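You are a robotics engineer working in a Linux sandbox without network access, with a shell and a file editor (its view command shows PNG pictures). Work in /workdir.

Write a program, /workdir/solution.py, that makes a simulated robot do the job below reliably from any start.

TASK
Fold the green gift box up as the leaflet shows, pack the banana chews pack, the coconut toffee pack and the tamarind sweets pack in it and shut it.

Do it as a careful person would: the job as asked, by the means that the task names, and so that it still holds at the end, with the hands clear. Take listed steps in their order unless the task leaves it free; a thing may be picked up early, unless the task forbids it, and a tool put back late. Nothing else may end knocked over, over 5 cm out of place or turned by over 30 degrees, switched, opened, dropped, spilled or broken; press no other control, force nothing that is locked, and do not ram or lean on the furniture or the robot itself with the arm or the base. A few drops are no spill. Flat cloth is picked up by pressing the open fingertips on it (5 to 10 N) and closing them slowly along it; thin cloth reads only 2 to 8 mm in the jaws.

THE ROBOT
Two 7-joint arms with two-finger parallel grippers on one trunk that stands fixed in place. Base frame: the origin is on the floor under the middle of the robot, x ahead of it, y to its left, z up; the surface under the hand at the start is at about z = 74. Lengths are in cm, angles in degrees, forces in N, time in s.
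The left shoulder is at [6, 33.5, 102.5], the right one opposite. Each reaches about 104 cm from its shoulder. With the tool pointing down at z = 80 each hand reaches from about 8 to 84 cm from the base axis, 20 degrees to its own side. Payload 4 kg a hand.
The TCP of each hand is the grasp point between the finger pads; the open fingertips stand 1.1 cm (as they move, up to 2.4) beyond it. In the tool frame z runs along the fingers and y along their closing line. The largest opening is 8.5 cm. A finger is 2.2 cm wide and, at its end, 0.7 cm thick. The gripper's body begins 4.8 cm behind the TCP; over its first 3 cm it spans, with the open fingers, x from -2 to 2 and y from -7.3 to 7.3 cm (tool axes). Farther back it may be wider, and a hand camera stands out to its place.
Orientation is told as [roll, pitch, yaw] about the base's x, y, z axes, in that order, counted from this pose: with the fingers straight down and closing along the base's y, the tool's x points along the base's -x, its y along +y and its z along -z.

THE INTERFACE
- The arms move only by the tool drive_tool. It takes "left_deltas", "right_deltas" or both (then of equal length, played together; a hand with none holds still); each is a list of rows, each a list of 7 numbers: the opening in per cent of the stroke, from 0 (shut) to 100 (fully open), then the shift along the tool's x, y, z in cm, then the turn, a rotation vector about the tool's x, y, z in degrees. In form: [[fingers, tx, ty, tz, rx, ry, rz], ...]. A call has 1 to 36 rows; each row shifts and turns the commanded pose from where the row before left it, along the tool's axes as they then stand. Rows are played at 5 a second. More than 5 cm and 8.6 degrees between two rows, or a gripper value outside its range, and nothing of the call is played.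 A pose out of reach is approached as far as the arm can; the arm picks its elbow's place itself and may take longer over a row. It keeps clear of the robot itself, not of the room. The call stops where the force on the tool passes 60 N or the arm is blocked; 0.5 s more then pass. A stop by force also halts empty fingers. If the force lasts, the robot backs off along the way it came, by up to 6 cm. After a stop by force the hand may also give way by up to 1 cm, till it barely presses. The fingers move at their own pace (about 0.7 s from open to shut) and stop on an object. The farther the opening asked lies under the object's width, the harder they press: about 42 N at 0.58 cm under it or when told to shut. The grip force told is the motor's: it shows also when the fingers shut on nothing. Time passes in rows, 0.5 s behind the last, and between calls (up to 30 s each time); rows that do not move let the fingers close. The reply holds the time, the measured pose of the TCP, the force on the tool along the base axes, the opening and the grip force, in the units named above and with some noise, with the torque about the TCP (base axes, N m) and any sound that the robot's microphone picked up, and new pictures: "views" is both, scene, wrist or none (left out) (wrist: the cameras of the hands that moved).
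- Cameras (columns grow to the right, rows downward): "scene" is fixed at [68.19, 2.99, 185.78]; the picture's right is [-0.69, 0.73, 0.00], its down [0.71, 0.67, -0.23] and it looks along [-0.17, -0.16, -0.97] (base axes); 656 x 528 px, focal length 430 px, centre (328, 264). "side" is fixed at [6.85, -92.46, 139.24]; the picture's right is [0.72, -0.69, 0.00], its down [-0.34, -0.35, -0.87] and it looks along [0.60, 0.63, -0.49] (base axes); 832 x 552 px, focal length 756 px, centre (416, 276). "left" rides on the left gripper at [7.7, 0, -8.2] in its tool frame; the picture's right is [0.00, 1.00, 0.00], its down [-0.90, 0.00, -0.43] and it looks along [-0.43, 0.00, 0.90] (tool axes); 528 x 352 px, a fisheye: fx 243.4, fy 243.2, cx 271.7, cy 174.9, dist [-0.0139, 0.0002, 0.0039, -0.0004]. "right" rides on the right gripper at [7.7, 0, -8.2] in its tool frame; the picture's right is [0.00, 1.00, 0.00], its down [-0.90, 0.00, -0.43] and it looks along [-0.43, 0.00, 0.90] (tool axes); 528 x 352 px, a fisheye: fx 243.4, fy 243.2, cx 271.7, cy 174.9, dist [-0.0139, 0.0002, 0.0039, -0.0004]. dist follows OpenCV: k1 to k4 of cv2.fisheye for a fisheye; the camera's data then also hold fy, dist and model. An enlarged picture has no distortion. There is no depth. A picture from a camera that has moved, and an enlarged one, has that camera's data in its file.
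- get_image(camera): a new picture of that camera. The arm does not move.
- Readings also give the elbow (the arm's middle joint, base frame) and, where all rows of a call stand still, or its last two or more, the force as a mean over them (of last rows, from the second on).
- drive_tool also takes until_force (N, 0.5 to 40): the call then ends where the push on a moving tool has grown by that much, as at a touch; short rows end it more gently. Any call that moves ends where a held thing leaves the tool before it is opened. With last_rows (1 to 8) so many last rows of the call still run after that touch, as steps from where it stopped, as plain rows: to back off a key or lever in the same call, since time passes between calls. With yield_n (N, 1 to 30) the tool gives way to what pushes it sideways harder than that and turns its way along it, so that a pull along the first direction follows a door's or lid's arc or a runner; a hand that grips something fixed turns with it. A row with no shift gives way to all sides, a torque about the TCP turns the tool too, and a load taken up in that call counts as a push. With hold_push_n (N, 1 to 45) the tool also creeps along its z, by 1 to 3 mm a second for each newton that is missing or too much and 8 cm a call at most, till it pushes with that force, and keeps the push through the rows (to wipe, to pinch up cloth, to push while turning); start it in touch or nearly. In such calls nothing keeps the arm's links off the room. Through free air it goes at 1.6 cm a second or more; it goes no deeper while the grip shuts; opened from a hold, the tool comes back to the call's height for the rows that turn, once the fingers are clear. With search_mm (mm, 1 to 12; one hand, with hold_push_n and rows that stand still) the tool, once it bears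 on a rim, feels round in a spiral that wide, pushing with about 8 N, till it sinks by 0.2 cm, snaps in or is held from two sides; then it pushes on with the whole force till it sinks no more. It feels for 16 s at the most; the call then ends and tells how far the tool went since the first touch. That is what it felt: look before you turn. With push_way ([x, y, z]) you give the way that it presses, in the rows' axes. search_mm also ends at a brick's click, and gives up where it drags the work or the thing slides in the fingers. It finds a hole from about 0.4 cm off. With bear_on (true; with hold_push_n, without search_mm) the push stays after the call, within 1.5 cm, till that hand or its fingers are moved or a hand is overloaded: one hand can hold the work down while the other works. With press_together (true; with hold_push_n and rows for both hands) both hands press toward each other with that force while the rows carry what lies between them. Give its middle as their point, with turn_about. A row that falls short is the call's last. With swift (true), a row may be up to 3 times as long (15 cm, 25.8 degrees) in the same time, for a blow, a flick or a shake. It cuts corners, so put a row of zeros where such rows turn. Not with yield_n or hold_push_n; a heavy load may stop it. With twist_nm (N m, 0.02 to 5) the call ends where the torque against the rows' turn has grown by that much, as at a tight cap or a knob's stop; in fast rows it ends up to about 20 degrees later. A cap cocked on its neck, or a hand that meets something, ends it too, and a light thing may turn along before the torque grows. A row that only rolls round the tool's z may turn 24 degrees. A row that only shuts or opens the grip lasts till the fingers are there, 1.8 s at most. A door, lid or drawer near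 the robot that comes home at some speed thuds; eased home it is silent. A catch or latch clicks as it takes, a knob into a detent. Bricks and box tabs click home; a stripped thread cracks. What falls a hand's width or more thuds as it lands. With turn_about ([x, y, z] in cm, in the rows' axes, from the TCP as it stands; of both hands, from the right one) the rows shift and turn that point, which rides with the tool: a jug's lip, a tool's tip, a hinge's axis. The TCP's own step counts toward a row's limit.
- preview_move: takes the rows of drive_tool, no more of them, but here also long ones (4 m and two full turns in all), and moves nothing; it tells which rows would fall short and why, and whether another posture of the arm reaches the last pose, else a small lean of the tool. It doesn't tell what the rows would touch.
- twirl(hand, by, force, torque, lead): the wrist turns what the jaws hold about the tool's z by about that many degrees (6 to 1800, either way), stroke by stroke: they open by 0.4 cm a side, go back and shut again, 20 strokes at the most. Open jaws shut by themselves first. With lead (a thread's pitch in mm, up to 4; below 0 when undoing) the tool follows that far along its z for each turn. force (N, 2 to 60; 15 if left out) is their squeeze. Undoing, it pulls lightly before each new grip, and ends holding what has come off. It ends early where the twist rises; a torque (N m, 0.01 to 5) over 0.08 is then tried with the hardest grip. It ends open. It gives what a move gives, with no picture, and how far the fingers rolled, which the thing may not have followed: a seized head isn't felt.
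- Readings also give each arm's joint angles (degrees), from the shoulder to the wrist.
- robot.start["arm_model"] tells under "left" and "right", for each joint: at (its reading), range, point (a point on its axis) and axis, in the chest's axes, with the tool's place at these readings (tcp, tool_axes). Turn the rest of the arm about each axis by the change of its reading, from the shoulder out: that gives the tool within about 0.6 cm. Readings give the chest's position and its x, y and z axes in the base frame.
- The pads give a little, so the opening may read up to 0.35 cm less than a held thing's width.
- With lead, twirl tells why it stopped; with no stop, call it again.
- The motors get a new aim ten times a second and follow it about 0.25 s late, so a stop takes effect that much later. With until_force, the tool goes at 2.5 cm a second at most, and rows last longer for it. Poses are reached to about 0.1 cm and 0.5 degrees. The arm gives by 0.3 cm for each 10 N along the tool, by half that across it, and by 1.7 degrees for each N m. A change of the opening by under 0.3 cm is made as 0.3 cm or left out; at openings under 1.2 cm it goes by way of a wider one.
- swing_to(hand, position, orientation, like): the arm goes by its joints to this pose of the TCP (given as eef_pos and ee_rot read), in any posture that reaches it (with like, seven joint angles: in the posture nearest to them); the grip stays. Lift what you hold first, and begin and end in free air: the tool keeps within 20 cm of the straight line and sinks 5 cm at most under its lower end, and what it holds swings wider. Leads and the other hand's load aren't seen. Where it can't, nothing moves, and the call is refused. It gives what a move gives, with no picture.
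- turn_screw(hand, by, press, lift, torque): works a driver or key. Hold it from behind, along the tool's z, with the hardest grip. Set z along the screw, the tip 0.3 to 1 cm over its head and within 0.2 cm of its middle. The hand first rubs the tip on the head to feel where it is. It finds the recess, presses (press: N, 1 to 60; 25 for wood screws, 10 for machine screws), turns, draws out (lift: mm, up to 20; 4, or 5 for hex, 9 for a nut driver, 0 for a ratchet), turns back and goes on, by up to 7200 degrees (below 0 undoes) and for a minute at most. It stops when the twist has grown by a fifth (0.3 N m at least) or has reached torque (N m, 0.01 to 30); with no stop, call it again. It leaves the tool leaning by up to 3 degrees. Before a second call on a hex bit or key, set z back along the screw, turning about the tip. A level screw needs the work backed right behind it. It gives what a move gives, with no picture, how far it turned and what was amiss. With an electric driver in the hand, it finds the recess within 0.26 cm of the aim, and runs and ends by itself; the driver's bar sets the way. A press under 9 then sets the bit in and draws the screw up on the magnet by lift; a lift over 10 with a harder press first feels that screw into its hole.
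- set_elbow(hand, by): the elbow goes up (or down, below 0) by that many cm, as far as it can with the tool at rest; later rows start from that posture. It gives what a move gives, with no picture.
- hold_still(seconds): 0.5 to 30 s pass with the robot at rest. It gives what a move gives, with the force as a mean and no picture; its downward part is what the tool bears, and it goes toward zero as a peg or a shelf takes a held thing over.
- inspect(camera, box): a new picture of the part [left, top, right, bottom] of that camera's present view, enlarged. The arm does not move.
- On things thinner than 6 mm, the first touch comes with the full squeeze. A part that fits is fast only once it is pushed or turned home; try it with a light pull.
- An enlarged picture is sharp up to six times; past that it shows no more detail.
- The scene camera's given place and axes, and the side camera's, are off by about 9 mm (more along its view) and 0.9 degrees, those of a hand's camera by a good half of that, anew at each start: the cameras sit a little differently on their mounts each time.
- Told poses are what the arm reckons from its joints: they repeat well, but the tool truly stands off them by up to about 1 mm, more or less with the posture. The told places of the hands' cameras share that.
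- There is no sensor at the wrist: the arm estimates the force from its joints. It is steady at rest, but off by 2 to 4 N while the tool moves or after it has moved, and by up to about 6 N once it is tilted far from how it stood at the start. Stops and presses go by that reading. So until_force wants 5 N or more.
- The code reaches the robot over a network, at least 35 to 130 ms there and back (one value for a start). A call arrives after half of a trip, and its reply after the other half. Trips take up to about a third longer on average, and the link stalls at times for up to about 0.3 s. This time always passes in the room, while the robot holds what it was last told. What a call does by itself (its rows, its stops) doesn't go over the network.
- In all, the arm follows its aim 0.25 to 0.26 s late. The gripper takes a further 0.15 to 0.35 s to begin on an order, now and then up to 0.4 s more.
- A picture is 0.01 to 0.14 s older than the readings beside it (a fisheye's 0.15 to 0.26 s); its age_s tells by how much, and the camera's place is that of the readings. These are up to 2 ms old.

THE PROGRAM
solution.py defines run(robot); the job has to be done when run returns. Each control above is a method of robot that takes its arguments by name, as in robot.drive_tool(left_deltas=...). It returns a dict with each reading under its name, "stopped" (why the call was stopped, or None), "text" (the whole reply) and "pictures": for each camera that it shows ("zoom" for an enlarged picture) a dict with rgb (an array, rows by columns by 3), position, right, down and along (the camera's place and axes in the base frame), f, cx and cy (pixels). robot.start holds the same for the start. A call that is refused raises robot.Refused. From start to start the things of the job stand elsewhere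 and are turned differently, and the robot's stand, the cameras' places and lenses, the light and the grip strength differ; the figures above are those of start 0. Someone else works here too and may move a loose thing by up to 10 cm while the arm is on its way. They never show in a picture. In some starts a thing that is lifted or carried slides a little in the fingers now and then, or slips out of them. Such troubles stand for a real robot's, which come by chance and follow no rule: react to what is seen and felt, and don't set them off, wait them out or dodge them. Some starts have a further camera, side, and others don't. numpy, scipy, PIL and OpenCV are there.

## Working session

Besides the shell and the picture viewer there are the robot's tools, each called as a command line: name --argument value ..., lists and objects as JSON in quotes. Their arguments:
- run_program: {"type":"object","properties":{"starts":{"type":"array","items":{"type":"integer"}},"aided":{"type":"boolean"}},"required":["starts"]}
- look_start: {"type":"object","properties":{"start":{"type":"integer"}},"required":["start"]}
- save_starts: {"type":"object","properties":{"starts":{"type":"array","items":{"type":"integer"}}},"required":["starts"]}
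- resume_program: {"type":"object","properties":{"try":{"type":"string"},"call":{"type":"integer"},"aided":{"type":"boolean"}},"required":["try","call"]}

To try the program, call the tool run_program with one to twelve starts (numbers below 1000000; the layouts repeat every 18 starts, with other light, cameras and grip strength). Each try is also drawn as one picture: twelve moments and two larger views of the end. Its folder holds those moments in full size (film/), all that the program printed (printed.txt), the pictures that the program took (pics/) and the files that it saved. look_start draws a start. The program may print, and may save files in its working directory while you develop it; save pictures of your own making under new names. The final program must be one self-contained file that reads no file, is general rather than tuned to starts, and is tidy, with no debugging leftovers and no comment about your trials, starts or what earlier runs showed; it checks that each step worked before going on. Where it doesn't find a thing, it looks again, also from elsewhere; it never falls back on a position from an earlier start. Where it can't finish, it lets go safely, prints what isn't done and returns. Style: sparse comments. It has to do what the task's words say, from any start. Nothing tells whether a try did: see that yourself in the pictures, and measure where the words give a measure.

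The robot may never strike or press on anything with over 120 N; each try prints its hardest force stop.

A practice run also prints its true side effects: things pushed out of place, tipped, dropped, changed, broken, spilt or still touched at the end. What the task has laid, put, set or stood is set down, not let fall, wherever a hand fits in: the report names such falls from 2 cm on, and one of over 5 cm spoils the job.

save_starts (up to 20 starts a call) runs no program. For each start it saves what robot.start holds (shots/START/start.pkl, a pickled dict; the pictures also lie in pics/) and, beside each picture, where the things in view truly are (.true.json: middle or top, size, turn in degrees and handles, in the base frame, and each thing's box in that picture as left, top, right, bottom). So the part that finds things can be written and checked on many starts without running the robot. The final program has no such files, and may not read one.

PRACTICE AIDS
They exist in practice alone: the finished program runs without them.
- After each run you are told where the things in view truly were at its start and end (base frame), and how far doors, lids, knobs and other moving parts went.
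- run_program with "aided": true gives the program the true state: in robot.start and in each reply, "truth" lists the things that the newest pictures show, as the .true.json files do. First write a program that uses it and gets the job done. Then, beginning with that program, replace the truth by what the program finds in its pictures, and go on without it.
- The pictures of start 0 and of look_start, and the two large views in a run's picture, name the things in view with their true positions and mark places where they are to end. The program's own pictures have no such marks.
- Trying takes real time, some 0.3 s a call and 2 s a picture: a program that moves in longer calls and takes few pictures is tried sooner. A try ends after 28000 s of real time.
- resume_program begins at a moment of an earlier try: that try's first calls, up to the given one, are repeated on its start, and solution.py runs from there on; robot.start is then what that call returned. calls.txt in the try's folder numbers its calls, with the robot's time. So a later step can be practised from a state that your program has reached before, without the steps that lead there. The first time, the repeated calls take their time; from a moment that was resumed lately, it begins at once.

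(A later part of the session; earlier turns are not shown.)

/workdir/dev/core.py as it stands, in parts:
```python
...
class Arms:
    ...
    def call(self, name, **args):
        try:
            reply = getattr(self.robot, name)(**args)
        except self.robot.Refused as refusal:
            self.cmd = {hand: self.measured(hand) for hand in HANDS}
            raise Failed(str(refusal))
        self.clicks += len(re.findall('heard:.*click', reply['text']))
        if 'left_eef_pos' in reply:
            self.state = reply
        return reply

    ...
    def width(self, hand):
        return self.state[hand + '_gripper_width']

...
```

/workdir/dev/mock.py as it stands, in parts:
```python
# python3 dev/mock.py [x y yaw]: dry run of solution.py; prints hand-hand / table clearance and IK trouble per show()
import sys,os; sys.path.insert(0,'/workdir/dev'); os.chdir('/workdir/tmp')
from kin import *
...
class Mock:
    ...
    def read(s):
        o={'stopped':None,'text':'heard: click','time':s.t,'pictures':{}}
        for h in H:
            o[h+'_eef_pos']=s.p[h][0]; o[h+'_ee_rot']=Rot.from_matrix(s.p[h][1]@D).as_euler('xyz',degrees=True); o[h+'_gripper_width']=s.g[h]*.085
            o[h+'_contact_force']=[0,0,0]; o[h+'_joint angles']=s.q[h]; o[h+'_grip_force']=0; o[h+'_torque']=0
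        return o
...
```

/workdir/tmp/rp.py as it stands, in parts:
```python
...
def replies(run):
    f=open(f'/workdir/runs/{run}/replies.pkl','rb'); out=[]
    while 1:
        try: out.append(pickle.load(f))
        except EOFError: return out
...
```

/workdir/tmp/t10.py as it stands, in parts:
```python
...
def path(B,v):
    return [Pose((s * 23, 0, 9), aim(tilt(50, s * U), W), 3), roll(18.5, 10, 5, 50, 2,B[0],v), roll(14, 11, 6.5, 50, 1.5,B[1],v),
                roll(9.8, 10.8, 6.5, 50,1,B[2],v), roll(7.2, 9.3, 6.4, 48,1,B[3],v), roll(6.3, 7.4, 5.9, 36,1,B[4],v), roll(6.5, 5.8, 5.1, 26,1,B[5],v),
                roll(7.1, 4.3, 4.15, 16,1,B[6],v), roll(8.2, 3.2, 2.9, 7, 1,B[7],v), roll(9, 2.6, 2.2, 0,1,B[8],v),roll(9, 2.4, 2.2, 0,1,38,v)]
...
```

run_program --starts '[18,20,26,33,22,27,31,34]' --aided true

```text
start 18: the program ran to its end; ended at 864 s after 351 calls; force stops 0; side effects: none; picture: runs/051_start18/film.png
truly, at the start (base frame, cm): green gift box middle [60.1, -3.7, 74.1], turned -122.0 degrees; banana chews pack middle [42.5, 9.1, 75.1], turned 123.0 degrees; green gift box inside top [60.4, -3.9, 74.3], turned -122.0 degrees; coconut toffee pack middle [59.3, 21.5, 75.1], turned -168.0 degrees; tamarind sweets pack middle [57.4, -33.4, 75.1], turned -169.0 degrees; green gift box right inner wall middle [49.0, -21.8, 74.1], turned to 0.0 degrees (shut 90.0, open 0.0); green gift box right wall top middle [50.8, -18.8, 74.1], turned to 0.0 degrees (shut 90.0, open 0.0); green gift box right outer wall middle [52.7, -15.7, 74.1], turned to 0.0 degrees (shut 90.0, open 0.0); green gift box right back ear middle [61.4, -20.3, 74.1], turned to 0.0 degrees (shut 90.0, open 0.0); green gift box right front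 ear middle [44.7, -10.1, 74.1], turned to -0.0 degrees (shut 90.0, open 0.0); green gift box front wall middle [51.7, 1.4, 74.1], turned to 0.0 degrees (shut 90.0, open 0.0); green gift box left front ear middle [58.8, 12.9, 74.1], turned to -0.0 degrees (shut 90.0, open 0.0); green gift box right lid wing middle [70.6, -24.4, 74.1], turned to 0.0 degrees (shut 90.0, open 0.0); green gift box back wall middle [68.6, -8.9, 74.1], turned to -0.0 degrees (shut 90.0, open 0.0); green gift box left outer wall middle [67.5, 8.3, 74.1], turned to 0.0 degrees (shut 90.0, open 0.0); green gift box left wall top middle [69.4, 11.3, 74.1], turned to 0.0 degrees (shut 90.0, open 0.0)
truly, at the end (base frame, cm): green gift box middle [53.5, 10.8, 74.1], turned -88.0 degrees; banana chews pack middle [54.0, 17.4, 75.4], turned -178.0 degrees; green gift box inside top [53.9, 10.8, 74.3], turned -88.0 degrees; coconut toffee pack middle [54.3, 4.6, 75.4], turned -179.0 degrees; tamarind sweets pack middle [54.3, 10.9, 75.4], turned -178.0 degrees; green gift box right wall top middle [53.8, 0.2, 80.7], turned to 84.9 degrees (shut 90.0, open 0.0); green gift box left wall top middle [53.2, 21.3, 80.7], turned to 90.2 degrees (shut 90.0, open 0.0); green gift box right front ear middle [50.1, 0.2, 77.3], turned to 89.6 degrees (shut 90.0, open 0.0); green gift box left front ear middle [49.5, 21.2, 77.3], turned to 89.6 degrees (shut 90.0, open 0.0); green gift box right outer wall middle [53.8, -0.1, 77.4], turned to 89.6 degrees (shut 90.0, open 0.0); green gift box left outer wall middle [53.2, 21.6, 77.4], turned to 89.6 degrees (shut 90.0, open 0.0); green gift box right lid wing middle [53.7, 1.2, 78.0], turned to 92.8 degrees (shut 90.0, open 0.0); green gift box right inner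 wall middle [53.8, 0.6, 77.5], turned to 94.4 degrees (shut 90.0, open 0.0); green gift box left lid wing middle [53.2, 20.3, 78.0], turned to 92.8 degrees (shut 90.0, open 0.0); green gift box left inner wall middle [53.3, 20.9, 77.4], turned to 89.2 degrees (shut 90.0, open 0.0); green gift box right back ear middle [57.4, 0.4, 77.2], turned to 89.6 degrees (shut 90.0, open 0.0)
truly, parts that move: green gift box right inner wall turns from 90 (shut) to 0 (open) degrees: 0 at the start, -0.1 to 138.4 on the way, 94.4 at the end; green gift box right wall top turns from 90 (shut) to 0 (open) degrees: 0 at the start, 0 to 88 on the way, 84.9 at the end; green gift box right outer wall turns from 90 (shut) to 0 (open) degrees: 0 at the start, -0.1 to 90.5 on the way, 89.6 at the end; green gift box right back ear turns from 90 (shut) to 0 (open) degrees: 0 at the start, -12.8 to 149.4 on the way, 89.6 at the end; green gift box right front ear turns from 90 (shut) to 0 (open) degrees: -0 at the start, -33.6 to 154.5 on the way, 89.6 at the end; green gift box front wall turns from 90 (shut) to 0 (open) degrees: 0 at the start, 0 to 146.9 on the way, 89.2 at the end; green gift box left front ear turns from 90 (shut) to 0 (open) degrees: -0 at the start, -27.9 to 154.5 on the way, 89.6 at the end; green gift box right lid wing turns from 90 (shut) to 0 (open) degrees: 0 at the start, 0 to 157.5 on the way, 92.8 at the end

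start 20: the program ran to its end; ended at 886 s after 355 calls; force stops 0; side effects: none; picture: runs/051_start20/film.png
truly, at the start (base frame, cm): green gift box middle [51.1, -7.0, 74.1], turned -58.0 degrees; banana chews pack middle [39.6, 31.9, 75.1], turned -110.0 degrees; green gift box inside top [51.4, -6.8, 74.3], turned -58.0 degrees; coconut toffee pack middle [55.0, 26.9, 75.1], turned 166.0 degrees; tamarind sweets pack middle [50.9, -33.7, 75.1], turned -103.0 degrees; green gift box right front ear middle [50.0, -23.7, 74.1], turned to -0.0 degrees (shut 90.0, open 0.0); green gift box right inner wall middle [62.4, -25.0, 74.1], turned to 0.0 degrees (shut 90.0, open 0.0); green gift box right wall top middle [60.5, -22.0, 74.1], turned to 0.0 degrees (shut 90.0, open 0.0); green gift box right outer wall middle [58.6, -19.0, 74.1], turned to 0.0 degrees (shut 90.0, open 0.0); gift box leaflet middle [80.8, -34.9, 87.3], turned -110.0 degrees; green gift box right back ear middle [66.5, -13.3, 74.1], turned to 0.0 degrees (shut 90.0, open 0.0); green gift box front wall middle [42.7, -12.3, 74.1], turned to 0.0 degrees (shut 90.0, open 0.0); green gift box left inner wall middle [39.8, 10.9, 74.1], turned to 0.0 degrees (shut 90.0, open 0.0); green gift box left wall top middle [41.7, 8.0, 74.1], turned to 0.0 degrees (shut 90.0, open 0.0); green gift box left outer wall middle [43.6, 4.9, 74.1], turned to 0.0 degrees (shut 90.0, open 0.0); green gift box left back ear middle [52.2, 9.6, 74.1], turned to 0.0 degrees (shut 90.0, open 0.0)
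truly, at the end (base frame, cm): green gift box middle [53.6, 10.4, 74.1], turned -90.0 degrees; banana chews pack middle [54.2, 16.4, 75.4], turned -180.0 degrees; green gift box inside top [54.0, 10.4, 74.3], turned -90.0 degrees; coconut toffee pack middle [53.9, 4.2, 75.4], turned 178.0 degrees; tamarind sweets pack middle [54.2, 10.5, 75.4], turned -180.0 degrees; green gift box left wall top middle [53.7, 20.9, 80.7], turned to 89.2 degrees (shut 90.0, open 0.0); green gift box right wall top middle [53.5, -0.1, 80.7], turned to 85.6 degrees (shut 90.0, open 0.0); green gift box right front ear middle [49.8, -0.1, 77.3], turned to 89.6 degrees (shut 90.0, open 0.0); green gift box left front ear middle [50.0, 20.9, 77.3], turned to 89.6 degrees (shut 90.0, open 0.0); green gift box right outer wall middle [53.5, -0.5, 77.4], turned to 89.6 degrees (shut 90.0, open 0.0); green gift box left outer wall middle [53.7, 21.2, 77.4], turned to 89.6 degrees (shut 90.0, open 0.0); green gift box left lid wing middle [53.6, 20.0, 78.1], turned to 91.8 degrees (shut 90.0, open 0.0); green gift box right lid wing middle [53.5, 0.9, 78.1], turned to 94.6 degrees (shut 90.0, open 0.0); green gift box right inner wall middle [53.5, 0.2, 77.5], turned to 93.8 degrees (shut 90.0, open 0.0); green gift box left inner wall middle [53.7, 20.5, 77.5], turned to 90.1 degrees (shut 90.0, open 0.0); green gift box left back ear middle [57.3, 20.9, 77.2], turned to 89.6 degrees (shut 90.0, open 0.0)
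truly, parts that move: green gift box right front ear turns from 90 (shut) to 0 (open) degrees: -0 at the start, -33.8 to 153.7 on the way, 89.6 at the end; green gift box right inner wall turns from 90 (shut) to 0 (open) degrees: 0 at the start, -0.1 to 137.3 on the way, 93.8 at the end; green gift box right wall top turns from 90 (shut) to 0 (open) degrees: 0 at the start, 0 to 88.8 on the way, 85.6 at the end; green gift box right outer wall turns from 90 (shut) to 0 (open) degrees: 0 at the start, -0.1 to 90.5 on the way, 89.6 at the end; green gift box right back ear turns from 90 (shut) to 0 (open) degrees: 0 at the start, -20.9 to 150.3 on the way, 89.6 at the end; green gift box front wall turns from 90 (shut) to 0 (open) degrees: 0 at the start, 0 to 147.4 on the way, 89.2 at the end; green gift box left inner wall turns from 90 (shut) to 0 (open) degrees: 0 at the start, 0 to 134.9 on the way, 90.1 at the end; green gift box left wall top turns from 90 (shut) to 0 (open) degrees: 0 at the start, 0 to 90.9 on the way, 89.2 at the end

start 26: the program ran to its end; ended at 877 s after 353 calls; force stops 0; side effects: none; picture: runs/051_start26/film.png
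truly, at the start (base frame, cm): green gift box middle [41.0, -9.8, 74.1], turned -67.0 degrees; banana chews pack middle [42.9, 15.8, 75.1], turned -153.0 degrees; green gift box inside top [41.4, -9.6, 74.3], turned -67.0 degrees; coconut toffee pack middle [40.7, 29.7, 75.1], turned -75.0 degrees; tamarind sweets pack middle [37.8, -41.0, 75.1], turned 134.0 degrees; green gift box left lid wing middle [54.4, 9.2, 74.1], turned to 0.0 degrees (shut 90.0, open 0.0); green gift box left back ear middle [44.6, 6.4, 74.1], turned to 0.0 degrees (shut 90.0, open 0.0); green gift box right wall top middle [48.0, -26.1, 74.1], turned to 0.0 degrees (shut 90.0, open 0.0); green gift box right inner wall middle [49.4, -29.3, 74.1], turned to 0.0 degrees (shut 90.0, open 0.0); green gift box right outer wall middle [46.5, -22.8, 74.1], turned to 0.0 degrees (shut 90.0, open 0.0); green gift box right front ear middle [37.3, -26.1, 74.1], turned to -0.0 degrees (shut 90.0, open 0.0); green gift box lid middle [59.0, -2.1, 74.1], turned to 0.0 degrees (shut 90.0, open 0.0); green gift box left inner wall middle [32.6, 9.7, 74.1], turned to 0.0 degrees (shut 90.0, open 0.0); green gift box left wall top middle [34.0, 6.4, 74.1], turned to 0.0 degrees (shut 90.0, open 0.0); green gift box left outer wall middle [35.4, 3.1, 74.1], turned to 0.0 degrees (shut 90.0, open 0.0); green gift box right back ear middle [55.3, -18.3, 74.1], turned to 0.0 degrees (shut 90.0, open 0.0)
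truly, at the end (base frame, cm): green gift box middle [53.2, 11.1, 74.1], turned -90.0 degrees; green gift box inside top [53.6, 11.1, 74.3], turned -90.0 degrees; tamarind sweets pack middle [53.7, 11.2, 75.4], turned -179.0 degrees; green gift box right wall top middle [53.3, 0.5, 80.7], turned to 85.8 degrees (shut 90.0, open 0.0); green gift box left wall top middle [53.1, 21.6, 80.7], turned to 90.1 degrees (shut 90.0, open 0.0); green gift box right front ear middle [49.6, 0.5, 77.3], turned to 89.6 degrees (shut 90.0, open 0.0); green gift box left front ear middle [49.4, 21.6, 77.3], turned to 89.6 degrees (shut 90.0, open 0.0); green gift box right outer wall middle [53.3, 0.2, 77.4], turned to 89.6 degrees (shut 90.0, open 0.0); green gift box left outer wall middle [53.1, 21.9, 77.4], turned to 89.6 degrees (shut 90.0, open 0.0); green gift box right lid wing middle [53.3, 1.4, 78.0], turned to 90.9 degrees (shut 90.0, open 0.0); green gift box right inner wall middle [53.3, 0.9, 77.5], turned to 93.6 degrees (shut 90.0, open 0.0); green gift box left lid wing middle [53.1, 20.6, 78.0], turned to 93.0 degrees (shut 90.0, open 0.0); green gift box left inner wall middle [53.1, 21.2, 77.4], turned to 89.2 degrees (shut 90.0, open 0.0); green gift box right back ear middle [56.9, 0.6, 77.2], turned to 89.6 degrees (shut 90.0, open 0.0); green gift box left back ear middle [56.7, 21.6, 77.2], turned to 89.6 degrees (shut 90.0, open 0.0); green gift box lid middle [53.2, 11.1, 80.4], turned to 90.9 degrees (shut 90.0, open 0.0)
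truly, parts that move: green gift box left lid wing turns from 90 (shut) to 0 (open) degrees: 0 at the start, -18.9 to 158.3 on the way, 93 at the end; green gift box left back ear turns from 90 (shut) to 0 (open) degrees: 0 at the start, -48 to 150.5 on the way, 89.6 at the end; green gift box right wall top turns from 90 (shut) to 0 (open) degrees: 0 at the start, 0 to 88.7 on the way, 85.8 at the end; green gift box right inner wall turns from 90 (shut) to 0 (open) degrees: 0 at the start, -0.1 to 136.5 on the way, 93.6 at the end; green gift box right outer wall turns from 90 (shut) to 0 (open) degrees: 0 at the start, -0.1 to 90.5 on the way, 89.6 at the end; green gift box right front ear turns from 90 (shut) to 0 (open) degrees: -0 at the start, -34.2 to 155.5 on the way, 89.6 at the end; green gift box lid turns from 90 (shut) to 0 (open) degrees: 0 at the start, -51.7 to 90.9 on the way, 90.9 at the end; green gift box left inner wall turns from 90 (shut) to 0 (open) degrees: 0 at the start, -0.1 to 135.9 on the way, 89.2 at the end

start 33: the program ran to its end; ended at 917 s after 356 calls; force stops 0; side effects: none; picture: runs/051_start33/film.png
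truly, at the start (base frame, cm): green gift box middle [55.8, -4.0, 74.1], turned -83.0 degrees; banana chews pack middle [51.6, 26.6, 75.1], turned -165.0 degrees; green gift box inside top [56.2, -4.0, 74.3], turned -83.0 degrees; coconut toffee pack middle [67.8, 18.0, 75.1], turned 160.0 degrees; tamarind sweets pack middle [41.0, -54.3, 75.1], turned -26.0 degrees; green gift box right inner wall middle [58.2, -25.1, 74.1], turned to 0.0 degrees (shut 90.0, open 0.0); green gift box right wall top middle [57.8, -21.6, 74.1], turned to 0.0 degrees (shut 90.0, open 0.0); green gift box left front ear middle [44.5, 8.2, 74.1], turned to -0.0 degrees (shut 90.0, open 0.0); green gift box right front ear middle [47.6, -18.6, 74.1], turned to -0.0 degrees (shut 90.0, open 0.0); green gift box right outer wall middle [57.4, -18.0, 74.1], turned to 0.0 degrees (shut 90.0, open 0.0); green gift box left wall top middle [53.7, 13.5, 74.1], turned to 0.0 degrees (shut 90.0, open 0.0); green gift box left inner wall middle [53.3, 17.0, 74.1], turned to 0.0 degrees (shut 90.0, open 0.0); green gift box left outer wall middle [54.1, 10.0, 74.1], turned to 0.0 degrees (shut 90.0, open 0.0); green gift box right back ear middle [67.0, -16.3, 74.1], turned to 0.0 degrees (shut 90.0, open 0.0); green gift box front wall middle [45.9, -5.2, 74.1], turned to 0.0 degrees (shut 90.0, open 0.0); green gift box left back ear middle [63.9, 10.5, 74.1], turned to 0.0 degrees (shut 90.0, open 0.0)
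truly, at the end (base frame, cm): green gift box middle [53.0, 12.1, 74.1], turned -91.0 degrees; banana chews pack middle [53.6, 18.7, 75.4], turned 180.0 degrees; green gift box inside top [53.4, 12.1, 74.3], turned -91.0 degrees; coconut toffee pack middle [53.4, 5.8, 75.4], turned 179.0 degrees; tamarind sweets pack middle [53.4, 12.2, 75.4], turned 0.0 degrees; green gift box right wall top middle [52.8, 1.6, 80.7], turned to 87.9 degrees (shut 90.0, open 0.0); green gift box left wall top middle [53.1, 22.7, 80.7], turned to 90.2 degrees (shut 90.0, open 0.0); green gift box right outer wall middle [52.8, 1.3, 77.4], turned to 89.6 degrees (shut 90.0, open 0.0); green gift box left front ear middle [49.4, 22.7, 77.3], turned to 89.6 degrees (shut 90.0, open 0.0); green gift box right front ear middle [49.2, 1.7, 77.3], turned to 89.6 degrees (shut 90.0, open 0.0); green gift box left outer wall middle [53.1, 23.0, 77.4], turned to 89.6 degrees (shut 90.0, open 0.0); green gift box right lid wing middle [52.8, 2.5, 78.0], turned to 92.1 degrees (shut 90.0, open 0.0); green gift box right inner wall middle [52.9, 2.0, 77.5], turned to 91.4 degrees (shut 90.0, open 0.0); green gift box left lid wing middle [53.0, 21.7, 78.0], turned to 94.2 degrees (shut 90.0, open 0.0); green gift box left inner wall middle [53.1, 22.3, 77.4], turned to 89.2 degrees (shut 90.0, open 0.0); green gift box right back ear middle [56.4, 1.6, 77.2], turned to 89.6 degrees (shut 90.0, open 0.0)
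truly, parts that move: green gift box right inner wall turns from 90 (shut) to 0 (open) degrees: 0 at the start, -0.1 to 136.3 on the way, 91.4 at the end; green gift box right wall top turns from 90 (shut) to 0 (open) degrees: 0 at the start, 0 to 90.9 on the way, 87.9 at the end; green gift box left front ear turns from 90 (shut) to 0 (open) degrees: -0 at the start, -27.9 to 152.8 on the way, 89.6 at the end; green gift box right front ear turns from 90 (shut) to 0 (open) degrees: -0 at the start, -34.5 to 153.1 on the way, 89.6 at the end; green gift box right outer wall turns from 90 (shut) to 0 (open) degrees: 0 at the start, -0.1 to 90.5 on the way, 89.6 at the end; green gift box left wall top turns from 90 (shut) to 0 (open) degrees: 0 at the start, 0 to 91.9 on the way, 90.2 at the end; green gift box left inner wall turns from 90 (shut) to 0 (open) degrees: 0 at the start, 0 to 133.6 on the way, 89.2 at the end; green gift box left outer wall turns from 90 (shut) to 0 (open) degrees: 0 at the start, 0 to 90.5 on the way, 89.6 at the end

start 22: the program ran to its end; ended at 944 s after 389 calls; force stops 0; side effects: none; picture: runs/051_start22/film.png
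truly, at the start (base frame, cm): green gift box middle [60.7, 11.5, 74.1], turned -179.0 degrees; banana chews pack middle [34.7, 39.5, 75.1], turned 175.0 degrees; green gift box inside top [60.7, 11.1, 74.3], turned -179.0 degrees; coconut toffee pack middle [57.5, 31.1, 75.1], turned -47.0 degrees; tamarind sweets pack middle [44.5, -27.9, 75.1], turned 177.0 degrees; green gift box right back ear middle [47.3, 1.6, 74.1], turned to 0.0 degrees (shut 90.0, open 0.0); green gift box right lid wing middle [48.8, -8.4, 74.1], turned to 0.0 degrees (shut 90.0, open 0.0); green gift box right inner wall middle [39.4, 11.3, 74.1], turned to 0.0 degrees (shut 90.0, open 0.0); green gift box right wall top middle [43.0, 11.3, 74.1], turned to 0.0 degrees (shut 90.0, open 0.0); green gift box right outer wall middle [46.6, 11.3, 74.1], turned to 0.0 degrees (shut 90.0, open 0.0); green gift box right front ear middle [47.1, 21.1, 74.1], turned to -0.0 degrees (shut 90.0, open 0.0); green gift box back wall middle [60.8, 1.6, 74.1], turned to -0.0 degrees (shut 90.0, open 0.0); green gift box lid middle [60.9, -8.1, 74.1], turned to 0.0 degrees (shut 90.0, open 0.0); green gift box front wall middle [60.5, 21.4, 74.1], turned to 0.0 degrees (shut 90.0, open 0.0); green gift box tuck flap middle [61.0, -17.5, 74.1], turned to -0.0 degrees (shut 90.0, open 0.0)
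truly, at the end (base frame, cm): green gift box middle [54.0, 11.5, 74.1], turned -94.0 degrees; banana chews pack middle [55.0, 17.9, 75.4], turned 177.0 degrees; green gift box inside top [54.4, 11.4, 74.3], turned -94.0 degrees; coconut toffee pack middle [53.9, 4.9, 75.4], turned -5.0 degrees; tamarind sweets pack middle [54.6, 11.3, 75.4], turned 176.0 degrees; green gift box left wall top middle [54.7, 21.9, 80.6], turned to 90.9 degrees (shut 90.0, open 0.0); green gift box right wall top middle [53.2, 1.0, 80.7], turned to 86.5 degrees (shut 90.0, open 0.0); green gift box left front ear middle [51.0, 22.2, 77.3], turned to 89.6 degrees (shut 90.0, open 0.0); green gift box right front ear middle [49.5, 1.2, 77.3], turned to 89.6 degrees (shut 90.0, open 0.0); green gift box left outer wall middle [54.7, 22.3, 77.4], turned to 89.6 degrees (shut 90.0, open 0.0); green gift box right outer wall middle [53.2, 0.6, 77.4], turned to 89.6 degrees (shut 90.0, open 0.0); green gift box left lid wing middle [54.6, 21.0, 78.0], turned to 91.9 degrees (shut 90.0, open 0.0); green gift box right lid wing middle [53.3, 1.9, 78.0], turned to 92.4 degrees (shut 90.0, open 0.0); green gift box left inner wall middle [54.7, 21.6, 77.4], turned to 88.5 degrees (shut 90.0, open 0.0); green gift box right inner wall middle [53.3, 1.3, 77.5], turned to 92.8 degrees (shut 90.0, open 0.0); green gift box left back ear middle [58.3, 21.7, 77.2], turned to 89.6 degrees (shut 90.0, open 0.0)
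truly, parts that move: green gift box right back ear turns from 90 (shut) to 0 (open) degrees: 0 at the start, -28.4 to 150.9 on the way, 89.6 at the end; green gift box right lid wing turns from 90 (shut) to 0 (open) degrees: 0 at the start, 0 to 156.9 on the way, 92.4 at the end; green gift box right inner wall turns from 90 (shut) to 0 (open) degrees: 0 at the start, 0 to 136.6 on the way, 92.8 at the end; green gift box right wall top turns from 90 (shut) to 0 (open) degrees: 0 at the start, -0.1 to 89.8 on the way, 86.5 at the end; green gift box right outer wall turns from 90 (shut) to 0 (open) degrees: 0 at the start, -0.1 to 90.5 on the way, 89.6 at the end; green gift box right front ear turns from 90 (shut) to 0 (open) degrees: -0 at the start, -34 to 154 on the way, 89.6 at the end; green gift box back wall turns from 90 (shut) to 0 (open) degrees: -0 at the start, -0.1 to 153.1 on the way, 91.2 at the end; green gift box lid turns from 90 (shut) to 0 (open) degrees: 0 at the start, -51.8 to 90.7 on the way, 90.7 at the end

start 27: the program ran to its end; ended at 961 s after 397 calls; force stops 0; side effects: none; picture: runs/051_start27/film.png
truly, at the start (base frame, cm): green gift box middle [59.1, 1.0, 74.1], turned 63.0 degrees; banana chews pack middle [34.4, 37.1, 75.1], turned -4.0 degrees; green gift box inside top [58.7, 1.2, 74.3], turned 63.0 degrees; coconut toffee pack middle [64.7, 40.5, 75.1], turned 149.0 degrees; tamarind sweets pack middle [43.5, -29.9, 75.1], turned 164.0 degrees; green gift box left wall top middle [50.9, -14.7, 74.1], turned to 0.0 degrees (shut 90.0, open 0.0); green gift box left inner wall middle [49.3, -17.8, 74.1], turned to 0.0 degrees (shut 90.0, open 0.0); green gift box left outer wall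 middle [52.6, -11.5, 74.1], turned to 0.0 degrees (shut 90.0, open 0.0); green gift box left front ear middle [61.5, -15.5, 74.1], turned to -0.0 degrees (shut 90.0, open 0.0); green gift box left back ear middle [44.2, -6.4, 74.1], turned to 0.0 degrees (shut 90.0, open 0.0); green gift box right lid wing middle [47.1, 20.9, 74.1], turned to 0.0 degrees (shut 90.0, open 0.0); green gift box front wall middle [67.8, -3.5, 74.1], turned to 0.0 degrees (shut 90.0, open 0.0); green gift box right back ear middle [56.6, 17.5, 74.1], turned to 0.0 degrees (shut 90.0, open 0.0); green gift box back wall middle [50.3, 5.6, 74.1], turned to -0.0 degrees (shut 90.0, open 0.0); green gift box left lid wing middle [35.9, -0.6, 74.1], turned to 0.0 degrees (shut 90.0, open 0.0); green gift box right inner wall middle [68.9, 19.8, 74.1], turned to 0.0 degrees (shut 90.0, open 0.0)
truly, at the end (base frame, cm): green gift box middle [52.0, 10.7, 74.1], turned -91.0 degrees; banana chews pack middle [52.8, 17.1, 75.4], turned -1.0 degrees; coconut toffee pack middle [52.2, 4.3, 75.4], turned -3.0 degrees; tamarind sweets pack middle [52.6, 10.6, 75.4], turned 179.0 degrees; green gift box left wall top middle [52.2, 21.2, 80.6], turned to 92.1 degrees (shut 90.0, open 0.0); green gift box right wall top middle [51.7, 0.2, 80.7], turned to 88.8 degrees (shut 90.0, open 0.0); green gift box left front ear middle [48.5, 21.3, 77.3], turned to 89.6 degrees (shut 90.0, open 0.0); green gift box left outer wall middle [52.2, 21.5, 77.4], turned to 89.6 degrees (shut 90.0, open 0.0); green gift box right front ear middle [48.0, 0.3, 77.3], turned to 89.6 degrees (shut 90.0, open 0.0); green gift box right outer wall middle [51.7, -0.2, 77.4], turned to 89.6 degrees (shut 90.0, open 0.0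); green gift box left lid wing middle [52.2, 20.2, 78.0], turned to 94.6 degrees (shut 90.0, open 0.0); green gift box left inner wall middle [52.2, 20.8, 77.4], turned to 87.3 degrees (shut 90.0, open 0.0); green gift box right lid wing middle [51.7, 1.0, 78.0], turned to 91.5 degrees (shut 90.0, open 0.0); green gift box right inner wall middle [51.7, 0.5, 77.5], turned to 90.5 degrees (shut 90.0, open 0.0); green gift box left back ear middle [55.8, 21.1, 77.2], turned to 89.6 degrees (shut 90.0, open 0.0); green gift box lid middle [52.0, 10.7, 80.4], turned to 90.9 degrees (shut 90.0, open 0.0)
truly, parts that move: green gift box left wall top turns from 90 (shut) to 0 (open) degrees: 0 at the start, 0 to 94 on the way, 92.1 at the end; green gift box left inner wall turns from 90 (shut) to 0 (open) degrees: 0 at the start, 0 to 134.5 on the way, 87.3 at the end; green gift box left outer wall turns from 90 (shut) to 0 (open) degrees: 0 at the start, -0.1 to 90.5 on the way, 89.6 at the end; green gift box left front ear turns from 90 (shut) to 0 (open) degrees: -0 at the start, -33.8 to 154.3 on the way, 89.6 at the end; green gift box left back ear turns from 90 (shut) to 0 (open) degrees: 0 at the start, -59 to 150.3 on the way, 89.6 at the end; green gift box right lid wing turns from 90 (shut) to 0 (open) degrees: 0 at the start, -0.2 to 155.6 on the way, 91.5 at the end; green gift box front wall turns from 90 (shut) to 0 (open) degrees: 0 at the start, 0 to 148.3 on the way, 89.2 at the end; green gift box right back ear turns from 90 (shut) to 0 (open) degrees: 0 at the start, -32.8 to 152.2 on the way, 89.6 at the end

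start 31: the program ran to its end; ended at 919 s after 358 calls; force stops 0; side effects: none; picture: runs/051_start31/film.png
truly, at the start (base frame, cm): green gift box middle [59.4, 6.3, 74.1], turned -167.0 degrees; banana chews pack middle [48.5, 34.7, 75.1], turned 81.0 degrees; green gift box inside top [59.5, 5.9, 74.3], turned -167.0 degrees; coconut toffee pack middle [63.2, 29.0, 75.1], turned -90.0 degrees; tamarind sweets pack middle [42.9, -30.5, 75.1], turned -167.0 degrees; green gift box right lid wing middle [52.1, -15.7, 74.1], turned to 0.0 degrees (shut 90.0, open 0.0); green gift box right back ear middle [48.5, -6.3, 74.1], turned to 0.0 degrees (shut 90.0, open 0.0); green gift box lid middle [63.9, -12.8, 74.1], turned to 0.0 degrees (shut 90.0, open 0.0); green gift box back wall middle [61.7, -3.3, 74.1], turned to -0.0 degrees (shut 90.0, open 0.0); green gift box tuck flap middle [66.0, -22.0, 74.1], turned to -0.0 degrees (shut 90.0, open 0.0); green gift box right outer wall middle [45.7, 3.1, 74.1], turned to 0.0 degrees (shut 90.0, open 0.0); green gift box right wall top middle [42.2, 2.3, 74.1], turned to 0.0 degrees (shut 90.0, open 0.0); green gift box right inner wall middle [38.7, 1.5, 74.1], turned to 0.0 degrees (shut 90.0, open 0.0); green gift box left lid wing middle [75.7, -10.2, 74.1], turned to 0.0 degrees (shut 90.0, open 0.0); green gift box left back ear middle [74.8, -0.1, 74.1], turned to 0.0 degrees (shut 90.0, open 0.0); green gift box front wall middle [57.2, 15.9, 74.1], turned to 0.0 degrees (shut 90.0, open 0.0)
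truly, at the end (base frame, cm): green gift box middle [54.1, 11.9, 74.1], turned -92.0 degrees; banana chews pack middle [55.0, 18.5, 75.4], turned -1.0 degrees; green gift box inside top [54.5, 11.9, 74.3], turned -92.0 degrees; coconut toffee pack middle [54.5, 5.4, 75.4], turned -2.0 degrees; tamarind sweets pack middle [54.8, 11.9, 75.4], turned 178.0 degrees; green gift box left wall top middle [54.4, 22.4, 80.6], turned to 92.4 degrees (shut 90.0, open 0.0); green gift box right wall top middle [53.8, 1.4, 80.7], turned to 89.6 degrees (shut 90.0, open 0.0); green gift box left front ear middle [50.7, 22.5, 77.3], turned to 89.6 degrees (shut 90.0, open 0.0); green gift box right front ear middle [50.1, 1.5, 77.3], turned to 89.6 degrees (shut 90.0, open 0.0); green gift box left outer wall middle [54.4, 22.7, 77.4], turned to 89.6 degrees (shut 90.0, open 0.0); green gift box right outer wall middle [53.8, 1.0, 77.4], turned to 89.6 degrees (shut 90.0, open 0.0); green gift box left lid wing middle [54.4, 21.4, 78.0], turned to 92.9 degrees (shut 90.0, open 0.0); green gift box right lid wing middle [53.8, 2.3, 78.0], turned to 92.1 degrees (shut 90.0, open 0.0); green gift box left inner wall middle [54.4, 22.0, 77.4], turned to 87.0 degrees (shut 90.0, open 0.0); green gift box right inner wall middle [53.8, 1.7, 77.5], turned to 89.7 degrees (shut 90.0, open 0.0); green gift box left back ear middle [58.0, 22.3, 77.2], turned to 89.6 degrees (shut 90.0, open 0.0)
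truly, parts that move: green gift box right lid wing turns from 90 (shut) to 0 (open) degrees: 0 at the start, -0.2 to 156.1 on the way, 92.1 at the end; green gift box right back ear turns from 90 (shut) to 0 (open) degrees: 0 at the start, -27.8 to 150.6 on the way, 89.6 at the end; green gift box lid turns from 90 (shut) to 0 (open) degrees: 0 at the start, -51.9 to 90.9 on the way, 90.9 at the end; green gift box back wall turns from 90 (shut) to 0 (open) degrees: -0 at the start, -0 to 152.8 on the way, 91.2 at the end; green gift box tuck flap turns from 90 (shut) to 0 (open) degrees: -0 at the start, -0 to 133.9 on the way, 88.7 at the end; green gift box right outer wall turns from 90 (shut) to 0 (open) degrees: 0 at the start, -0.1 to 90.5 on the way, 89.6 at the end; green gift box right wall top turns from 90 (shut) to 0 (open) degrees: 0 at the start, -0.1 to 92.9 on the way, 89.6 at the end; green gift box right inner wall turns from 90 (shut) to 0 (open) degrees: 0 at the start, 0 to 136.7 on the way, 89.7 at the end

start 34: the program ran to its end; ended at 876 s after 344 calls; force stops 0; side effects: none; picture: runs/051_start34/film.png
truly, at the start (base frame, cm): green gift box middle [52.9, -4.0, 74.1], turned -69.0 degrees; banana chews pack middle [44.2, 39.0, 75.1], turned -81.0 degrees; green gift box inside top [53.2, -3.9, 74.3], turned -69.0 degrees; coconut toffee pack middle [56.3, 27.5, 75.1], turned 3.0 degrees; tamarind sweets pack middle [40.9, -32.9, 75.1], turned -10.0 degrees; green gift box left inner wall middle [45.3, 15.8, 74.1], turned to 0.0 degrees (shut 90.0, open 0.0); green gift box left wall top middle [46.6, 12.5, 74.1], turned to 0.0 degrees (shut 90.0, open 0.0); green gift box left back ear middle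 [57.2, 12.1, 74.1], turned to 0.0 degrees (shut 90.0, open 0.0); green gift box left outer wall middle [47.8, 9.1, 74.1], turned to 0.0 degrees (shut 90.0, open 0.0); green gift box front wall middle [43.6, -7.5, 74.1], turned to 0.0 degrees (shut 90.0, open 0.0); green gift box right front ear middle [48.6, -20.1, 74.1], turned to -0.0 degrees (shut 90.0, open 0.0); green gift box left lid wing middle [67.0, 14.4, 74.1], turned to 0.0 degrees (shut 90.0, open 0.0); green gift box left front ear middle [38.9, 5.1, 74.1], turned to -0.0 degrees (shut 90.0, open 0.0); green gift box right outer wall middle [57.9, -17.2, 74.1], turned to 0.0 degrees (shut 90.0, open 0.0); green gift box right wall top middle [59.2, -20.5, 74.1], turned to 0.0 degrees (shut 90.0, open 0.0); green gift box right inner wall middle [60.4, -23.8, 74.1], turned to 0.0 degrees (shut 90.0, open 0.0)
truly, at the end (base frame, cm): green gift box middle [53.4, 10.8, 74.1], turned -90.0 degrees; banana chews pack middle [53.8, 17.3, 75.4], turned 1.0 degrees; green gift box inside top [53.8, 10.8, 74.3], turned -90.0 degrees; coconut toffee pack middle [54.0, 4.4, 75.4], turned -1.0 degrees; tamarind sweets pack middle [54.1, 10.8, 75.4], turned 0.0 degrees; green gift box left wall top middle [53.4, 21.4, 80.6], turned to 90.6 degrees (shut 90.0, open 0.0); green gift box right wall top middle [53.4, 0.3, 80.7], turned to 84.9 degrees (shut 90.0, open 0.0); green gift box left front ear middle [49.7, 21.4, 77.3], turned to 89.6 degrees (shut 90.0, open 0.0); green gift box right front ear middle [49.7, 0.3, 77.3], turned to 89.6 degrees (shut 90.0, open 0.0); green gift box left outer wall middle [53.4, 21.7, 77.4], turned to 89.6 degrees (shut 90.0, open 0.0); green gift box right outer wall middle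 [53.4, 0.0, 77.4], turned to 89.6 degrees (shut 90.0, open 0.0); green gift box left lid wing middle [53.4, 20.4, 78.0], turned to 94.1 degrees (shut 90.0, open 0.0); green gift box left inner wall middle [53.4, 21.0, 77.4], turned to 88.8 degrees (shut 90.0, open 0.0); green gift box right lid wing middle [53.4, 1.2, 78.0], turned to 91.1 degrees (shut 90.0, open 0.0); green gift box right inner wall middle [53.4, 0.7, 77.5], turned to 94.4 degrees (shut 90.0, open 0.0); green gift box left back ear middle [57.0, 21.4, 77.2], turned to 89.6 degrees (shut 90.0, open 0.0)
truly, parts that move: green gift box left inner wall turns from 90 (shut) to 0 (open) degrees: 0 at the start, 0 to 138.2 on the way, 88.8 at the end; green gift box left wall top turns from 90 (shut) to 0 (open) degrees: 0 at the start, 0 to 92.5 on the way, 90.6 at the end; green gift box left back ear turns from 90 (shut) to 0 (open) degrees: 0 at the start, -50.5 to 150.9 on the way, 89.6 at the end; green gift box left outer wall turns from 90 (shut) to 0 (open) degrees: 0 at the start, -0.1 to 90.5 on the way, 89.6 at the end; green gift box front wall turns from 90 (shut) to 0 (open) degrees: 0 at the start, 0 to 147.3 on the way, 89.2 at the end; green gift box right front ear turns from 90 (shut) to 0 (open) degrees: -0 at the start, -33.8 to 154.7 on the way, 89.6 at the end; green gift box left lid wing turns from 90 (shut) to 0 (open) degrees: 0 at the start, -19.2 to 159.6 on the way, 94.1 at the end; green gift box left front ear turns from 90 (shut) to 0 (open) degrees: -0 at the start, -28.9 to 153.7 on the way, 89.6 at the end
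```

```bash
cd /workdir; grep -nE "TROUBLE|NOT DONE|Failed|out of reach" runs/051_start*/log.txt | cut -c1-200; for s in 18 20 26 33 22 27 31 34; do echo "$s: $(grep -c 'heard: click' runs/051_start$s/log.txt) clicks; $(grep -c 'pressed:' runs/051_start$s/log.txt) presses; $(grep 'in box' runs/051_start$s/log.txt | tr -d '\n'); $(tail -1 runs/051_start$s/log.txt | cut -c1-120)"; done; cat runs/051_start22/printed.txt | head
```

```text
runs/051_start22/log.txt:98:TROUBLE the coconut pack slipped out
runs/051_start22/log.txt:115:TROUBLE the tamarind pack slipped out
18: 2 clicks; 2 presses;    in box [ -6.2   0.3 271.3]   in box [  6.2   0.4 268.3]   in box [ -0.2   0.7 270.3]; #351 LOOK t864 [53.5 10.9 -88.2] q1.00 box[0.1 0.0 -0.1] LID90 TK90
20: 2 clicks; 2 presses;    in box [ -6.1   0.6 270.5]   in box [  6.1   0.4 267.5]   in box [ -0.2   0.4 270.5]; #355 LOOK t886 [53.6 10.4 -90.7] q1.00 box[-0.0 0.0 0.3] LID89 TK90
26: 2 clicks; 3 presses;    in box [ -6.1   0.5 270.4]   in box [ 6.1  0.3 88.4]   in box [ -0.1   0.4 270.4]; #353 LOOK t877 [53.2 11.1 -89.5] q1.00 box[0.0 -0.0 -0.2] LID98 TK90
33: 2 clicks; 2 presses;    in box [ -6.2   0.7 271.3]   in box [  6.2   0.4 268.4]   in box [ 0.1  0.2 90.3]; #356 LOOK t917 [53.0 12.2 -90.7] q1.00 box[0.1 0.0 -0.2] LID96 TK90
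22: 2 clicks; 3 presses;    in box [ -6.1   0.6 270.6]   in box [  6.2   0.4 448.6]   in box [  0.    0.5 270.6]; #389 LOOK t944 [54.1 11.4 -94.0] q1.00 box[-0.1 -0.1 0.1] LID103 TK90
27: 2 clicks; 3 presses;    in box [-5.9  0.7 90.7]   in box [ 6.3  0.3 87.8]   in box [ -0.    0.4 270.8]; #397 LOOK t961 [52.1 10.6 -91.4] q1.00 box[-0.1 -0.1 0.3] LID101 TK90
31: 2 clicks; 4 presses;    in box [-6.   0.6 90.8]   in box [ 6.1  0.7 87.8]   in box [ -0.    0.5 270.8]; #358 LOOK t918 [54.2 11.9 -91.9] q1.00 box[-0.0 -0.1 0.1] LID100 TK90
34: 2 clicks; 3 presses;    in box [-5.9  0.4 91.1]   in box [ 6.2  0.5 88.1]   in box [ 0.1  0.7 90.1]; #344 LOOK t875 [53.3 10.9 -89.9] q1.00 box[0.1 0.1 -0.1] LID105 TK90
```

View /workdir/runs/051_start22/film.png

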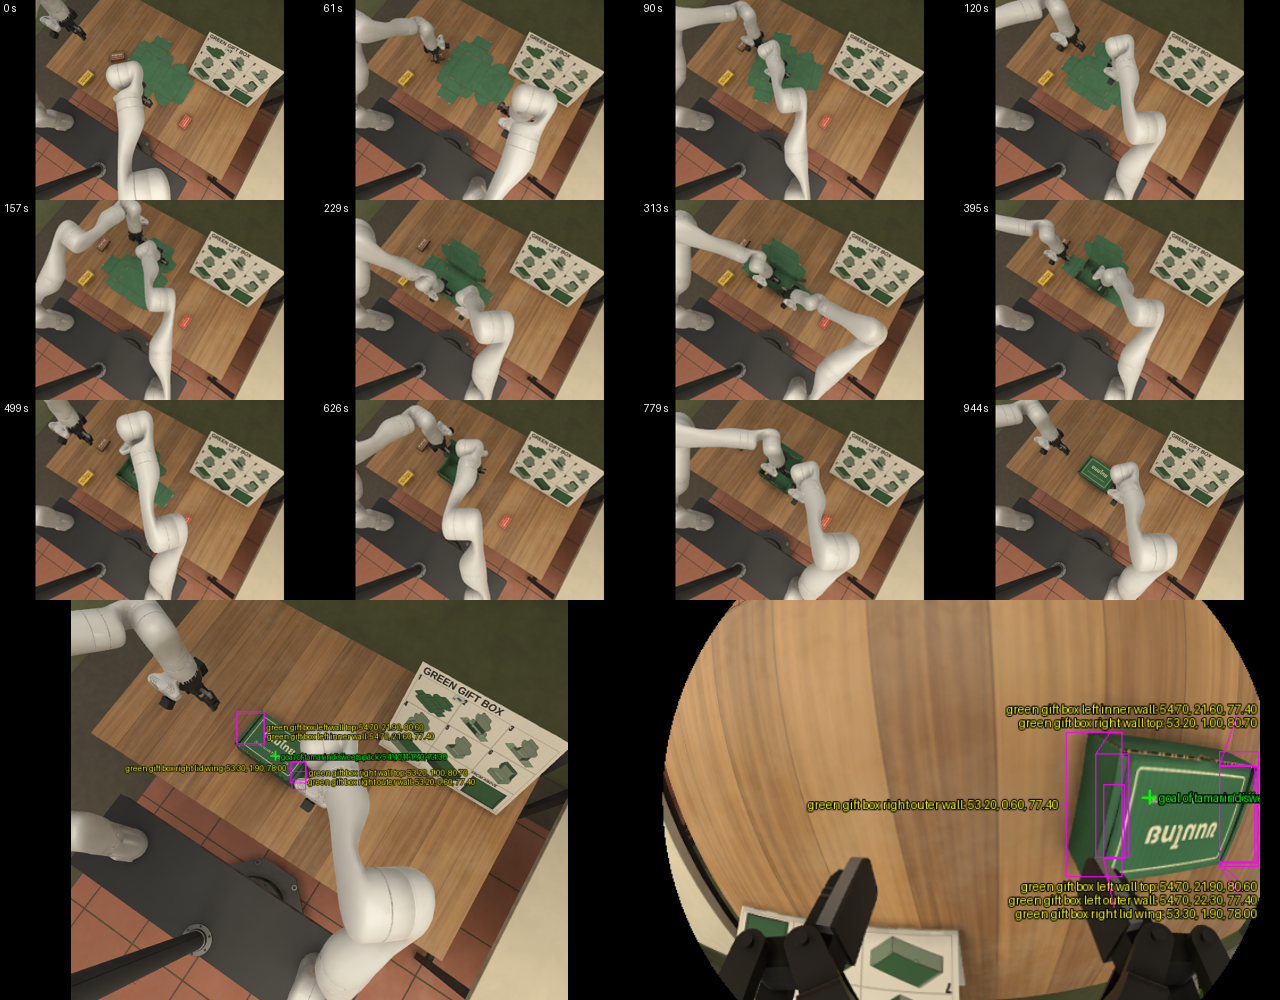

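```bash
cd /workdir; sed -n 88,135p runs/051_start22/log.txt | cut -c1-190; python3 - <<'E'
import sys; sys.path.insert(0,'/workdir/tmp'); from rp import *
R=replies('051_start22')
for n in list(range(305,314))+list(range(340,352)):
    name,o=R[n]; T={t['name'][:3]:t for t in o.get('truth',[]) if t['name'].endswith('pack')}
    if 'left_eef_pos' in o: print(n,name,o['time'],[(np.round(o[h+'_eef_pos'],1).tolist(),round(o[h+'_gripper_width'],2),round(o[h+'_grip_force'])) for h in('left','right')],o['stopped'],[l for l in o['text'].split('\n') if 'heard' in l])
E
```

```text
#258 gripped: l[0.0 -0.0 0.8] F[2 -2 -1] g5.05 box[0.0 -0.1 -0.1] RT87 LID-28 TK76
#263 LOOK t729 [54.1 11.3 -93.7] q1.00 box[0.0 -0.1 -0.1] LID-27
#266 banana 0.64 [54.7 15.0 177.0] err[0.2 0.1 0.0]
#267 down: l[-3.5 0.5 1.1] F[0 -2 -1] g5.05 box[0.0 -0.1 -0.1] 
#276 LOOK t749 [54.1 11.3 -93.6] q1.00 box[0.0 -0.1 -0.2] LID-27
#276 banana 0.69 [55.0 17.4 177.0] err[0.1 0.0 -1.0]
   in box [ -6.1   0.6 270.6]
#278 coconut 0.76 [60.0 43.9 -1.0] err[0.3 -0.2 -1.0]
#281 gripped: l[-0.1 0.0 0.8] F[-1 -1 -1] g4.81 box[0.0 -0.1 -0.2] 
   #282>> stopped in row 3 (left hand): the held thing left the tool; the commanded pose is now the measured one
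TROUBLE the coconut pack slipped out
#283 trouble: l[-0.0 -0.0 8.7] F[-0 -1 1] g4.32[-35 52 -46 79 39 66 165] r[-10.3 -54.5 17.0] F[-0 -1 2] g8.48[6 35 -34 89 21 63 130] box[0.0 -0.1 -0.2] 
#293 LOOK t776 [54.1 11.3 -93.6] q1.00 box[0.0 -0.1 -0.2] LID-27
#299 LOOK t781 [54.1 11.3 -93.6] q1.00 box[0.1 -0.1 -0.2] LID-27
#299 coconut 0.00  
#301 coconut 0.78 [59.8 45.1 -2.0] err[0.2 -0.1 0.0]
#304 gripped: l[-0.1 0.1 0.8] F[-2 -0 -0] g4.81 box[0.1 -0.1 -0.2] 
#309 LOOK t794 [54.1 11.3 -93.6] q1.00 box[0.0 -0.1 -0.2] LID-27
#312 coconut 0.69 [54.2 7.9 -4.0] err[0.1 -0.0 0.0]
#313 down: l[3.5 0.5 1.1] F[1 -1 0] g4.81 box[0.0 -0.1 -0.1] 
#322 LOOK t814 [54.1 11.3 -93.6] q0.86 box[0.0 -0.1 -0.2] LID-27
#322 coconut 0.75 [54.1 5.2 355.0] err[0.1 -0.0 0.0]
   in box [  6.2   0.4 448.6]
#324 tamarind 0.87 [44.5 -27.9 177.0] err[0.0 0.0 0.0]
#327 gripped: r[0.0 -0.0 1.2] F[2 -0 0] g4.59 box[0.0 -0.1 -0.2] 
#332 LOOK t826 [54.1 11.3 -93.6] q0.95 box[0.0 -0.1 -0.2] LID-27
   #333>> stopped in row 7 (right hand): the held thing left the tool; the commanded pose is now the measured one
TROUBLE the tamarind pack slipped out
#334 trouble: l[-22.0 -4.1 16.9] F[1 -1 -0] g8.53[-33 36 -51 95 31 64 156] r[0.1 -12.0 9.3] F[-1 -2 2] g4.16[36 50 -30 72 25 65 108] box[0.0 -0.1 -0.2] 
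#344 LOOK t843 [54.1 11.2 -93.5] q0.85 box[-0.1 -0.1 -0.3] LID-27
#350 LOOK t848 [54.1 11.3 -93.5] q0.87 box[-0.0 -0.1 -0.3] LID-27
#350 tamarind 0.00  
#352 tamarind 0.00  
#354 tamarind 0.85 [41.6 3.1 176.0] err[0.0 0.1 0.0]
#356 tamarind 0.85 [41.5 3.1 177.0] err[-0.1 0.1 1.0]
#359 gripped: r[-0.0 0.1 1.2] F[1 -0 2] g4.59 box[-0.0 -0.1 -0.2] 
#362 tamarind 0.70 [54.4 11.3 177.0] err[-0.1 0.1 0.0]
#363 down: r[0.0 0.6 1.5] F[0 -4 1] g4.59 box[-0.0 -0.1 -0.2] 
#371 LOOK t884 [54.1 11.3 -93.6] q0.95 box[-0.0 -0.1 -0.2] LID-27
#371 tamarind 0.82 [54.6 11.2 177.0] err[0.0 0.0 1.0]
   in box [  0.    0.5 270.6]
#371 STEP stand the lid up
#379 LOOK t904 [53.9 11.3 -94.0] q0.92 box[0.0 -0.1 0.1] LID-5/-7
#380 STEP shut the lid
#382 low: l[-0.0 -3.1 8.3] F[2 -1 4] g4.91[3 31 -22 120 19 8 58] box[0.0 0.3 0.0] BW91 LID72 TK116
#383 shut: l[-0.0 -4.8 6.7] F[-1 -2 3] g6.89 box[-0.2 0.1 0.1] LID90 TK89
#389 LOOK t944 [54.1 11.4 -94.0] q1.00 box[-0.1 -0.1 0.1] LID103 TK90
305 drive_tool 792.6 [([59.7, 45.2, 85.0], 4.81, 17), ([48.8, -10.4, 92.1], 8.48, 0)] None []
306 drive_tool 794.5 [([47.3, 30.8, 85.2], 4.81, 18), ([48.8, -10.4, 92.1], 8.48, 0)] None []
310 drive_tool 797.5 [([42.0, 8.6, 85.2], 4.81, 17), ([48.8, -10.4, 92.1], 8.48, 0)] None []
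311 drive_tool 799.1 [([54.2, 7.8, 85.3], 4.81, 17), ([48.8, -10.4, 92.1], 8.48, 0)] None []
313 drive_tool 804.2 [([54.3, 7.8, 77.3], 4.81, 17), ([48.8, -10.4, 92.1], 8.48, 0)] None []
340 drive_tool 841.4 [([51.5, 33.5, 108.1], 8.53, 0), ([48.8, -10.4, 108.3], 8.53, 0)] None []
341 drive_tool 843.1 [([51.5, 33.5, 92.1], 8.53, 0), ([48.8, -10.3, 92.1], 8.53, 0)] None []
345 drive_tool 845.8 [([51.5, 33.5, 92.1], 8.53, 0), ([53.2, 11.3, 90.2], 8.53, 0)] None []
347 drive_tool 848.0 [([51.4, 33.4, 92.1], 8.53, 0), ([48.8, -10.4, 92.2], 8.53, 0)] None []
351 drive_tool 850.8 [([51.4, 33.4, 92.1], 8.53, 0), ([44.5, -27.9, 88.0], 8.53, 0)] None []
```

```bash
cd /workdir; ls tmp/*.png | head -50 | tr '\n' ' '; ls runs/00[1-3]*/pics | head -20
```

```text
tmp/g.png tmp/l.png tmp/leaf.png tmp/m.png tmp/o.png tmp/plan.png tmp/scenes0.png tmp/scenes1.png tmp/scenes2.png runs/002_start1/pics:
000_left.json
000_left.png
000_right.json
000_right.png
000_scene.json
000_scene.png
000_side.json
000_side.png
002_scene.json
002_scene.png
003_zoom.json
003_zoom.png
004_zoom.json
004_zoom.png
005_zoom.json
005_zoom.png
006_zoom.json
006_zoom.png
007_zoom.json
```

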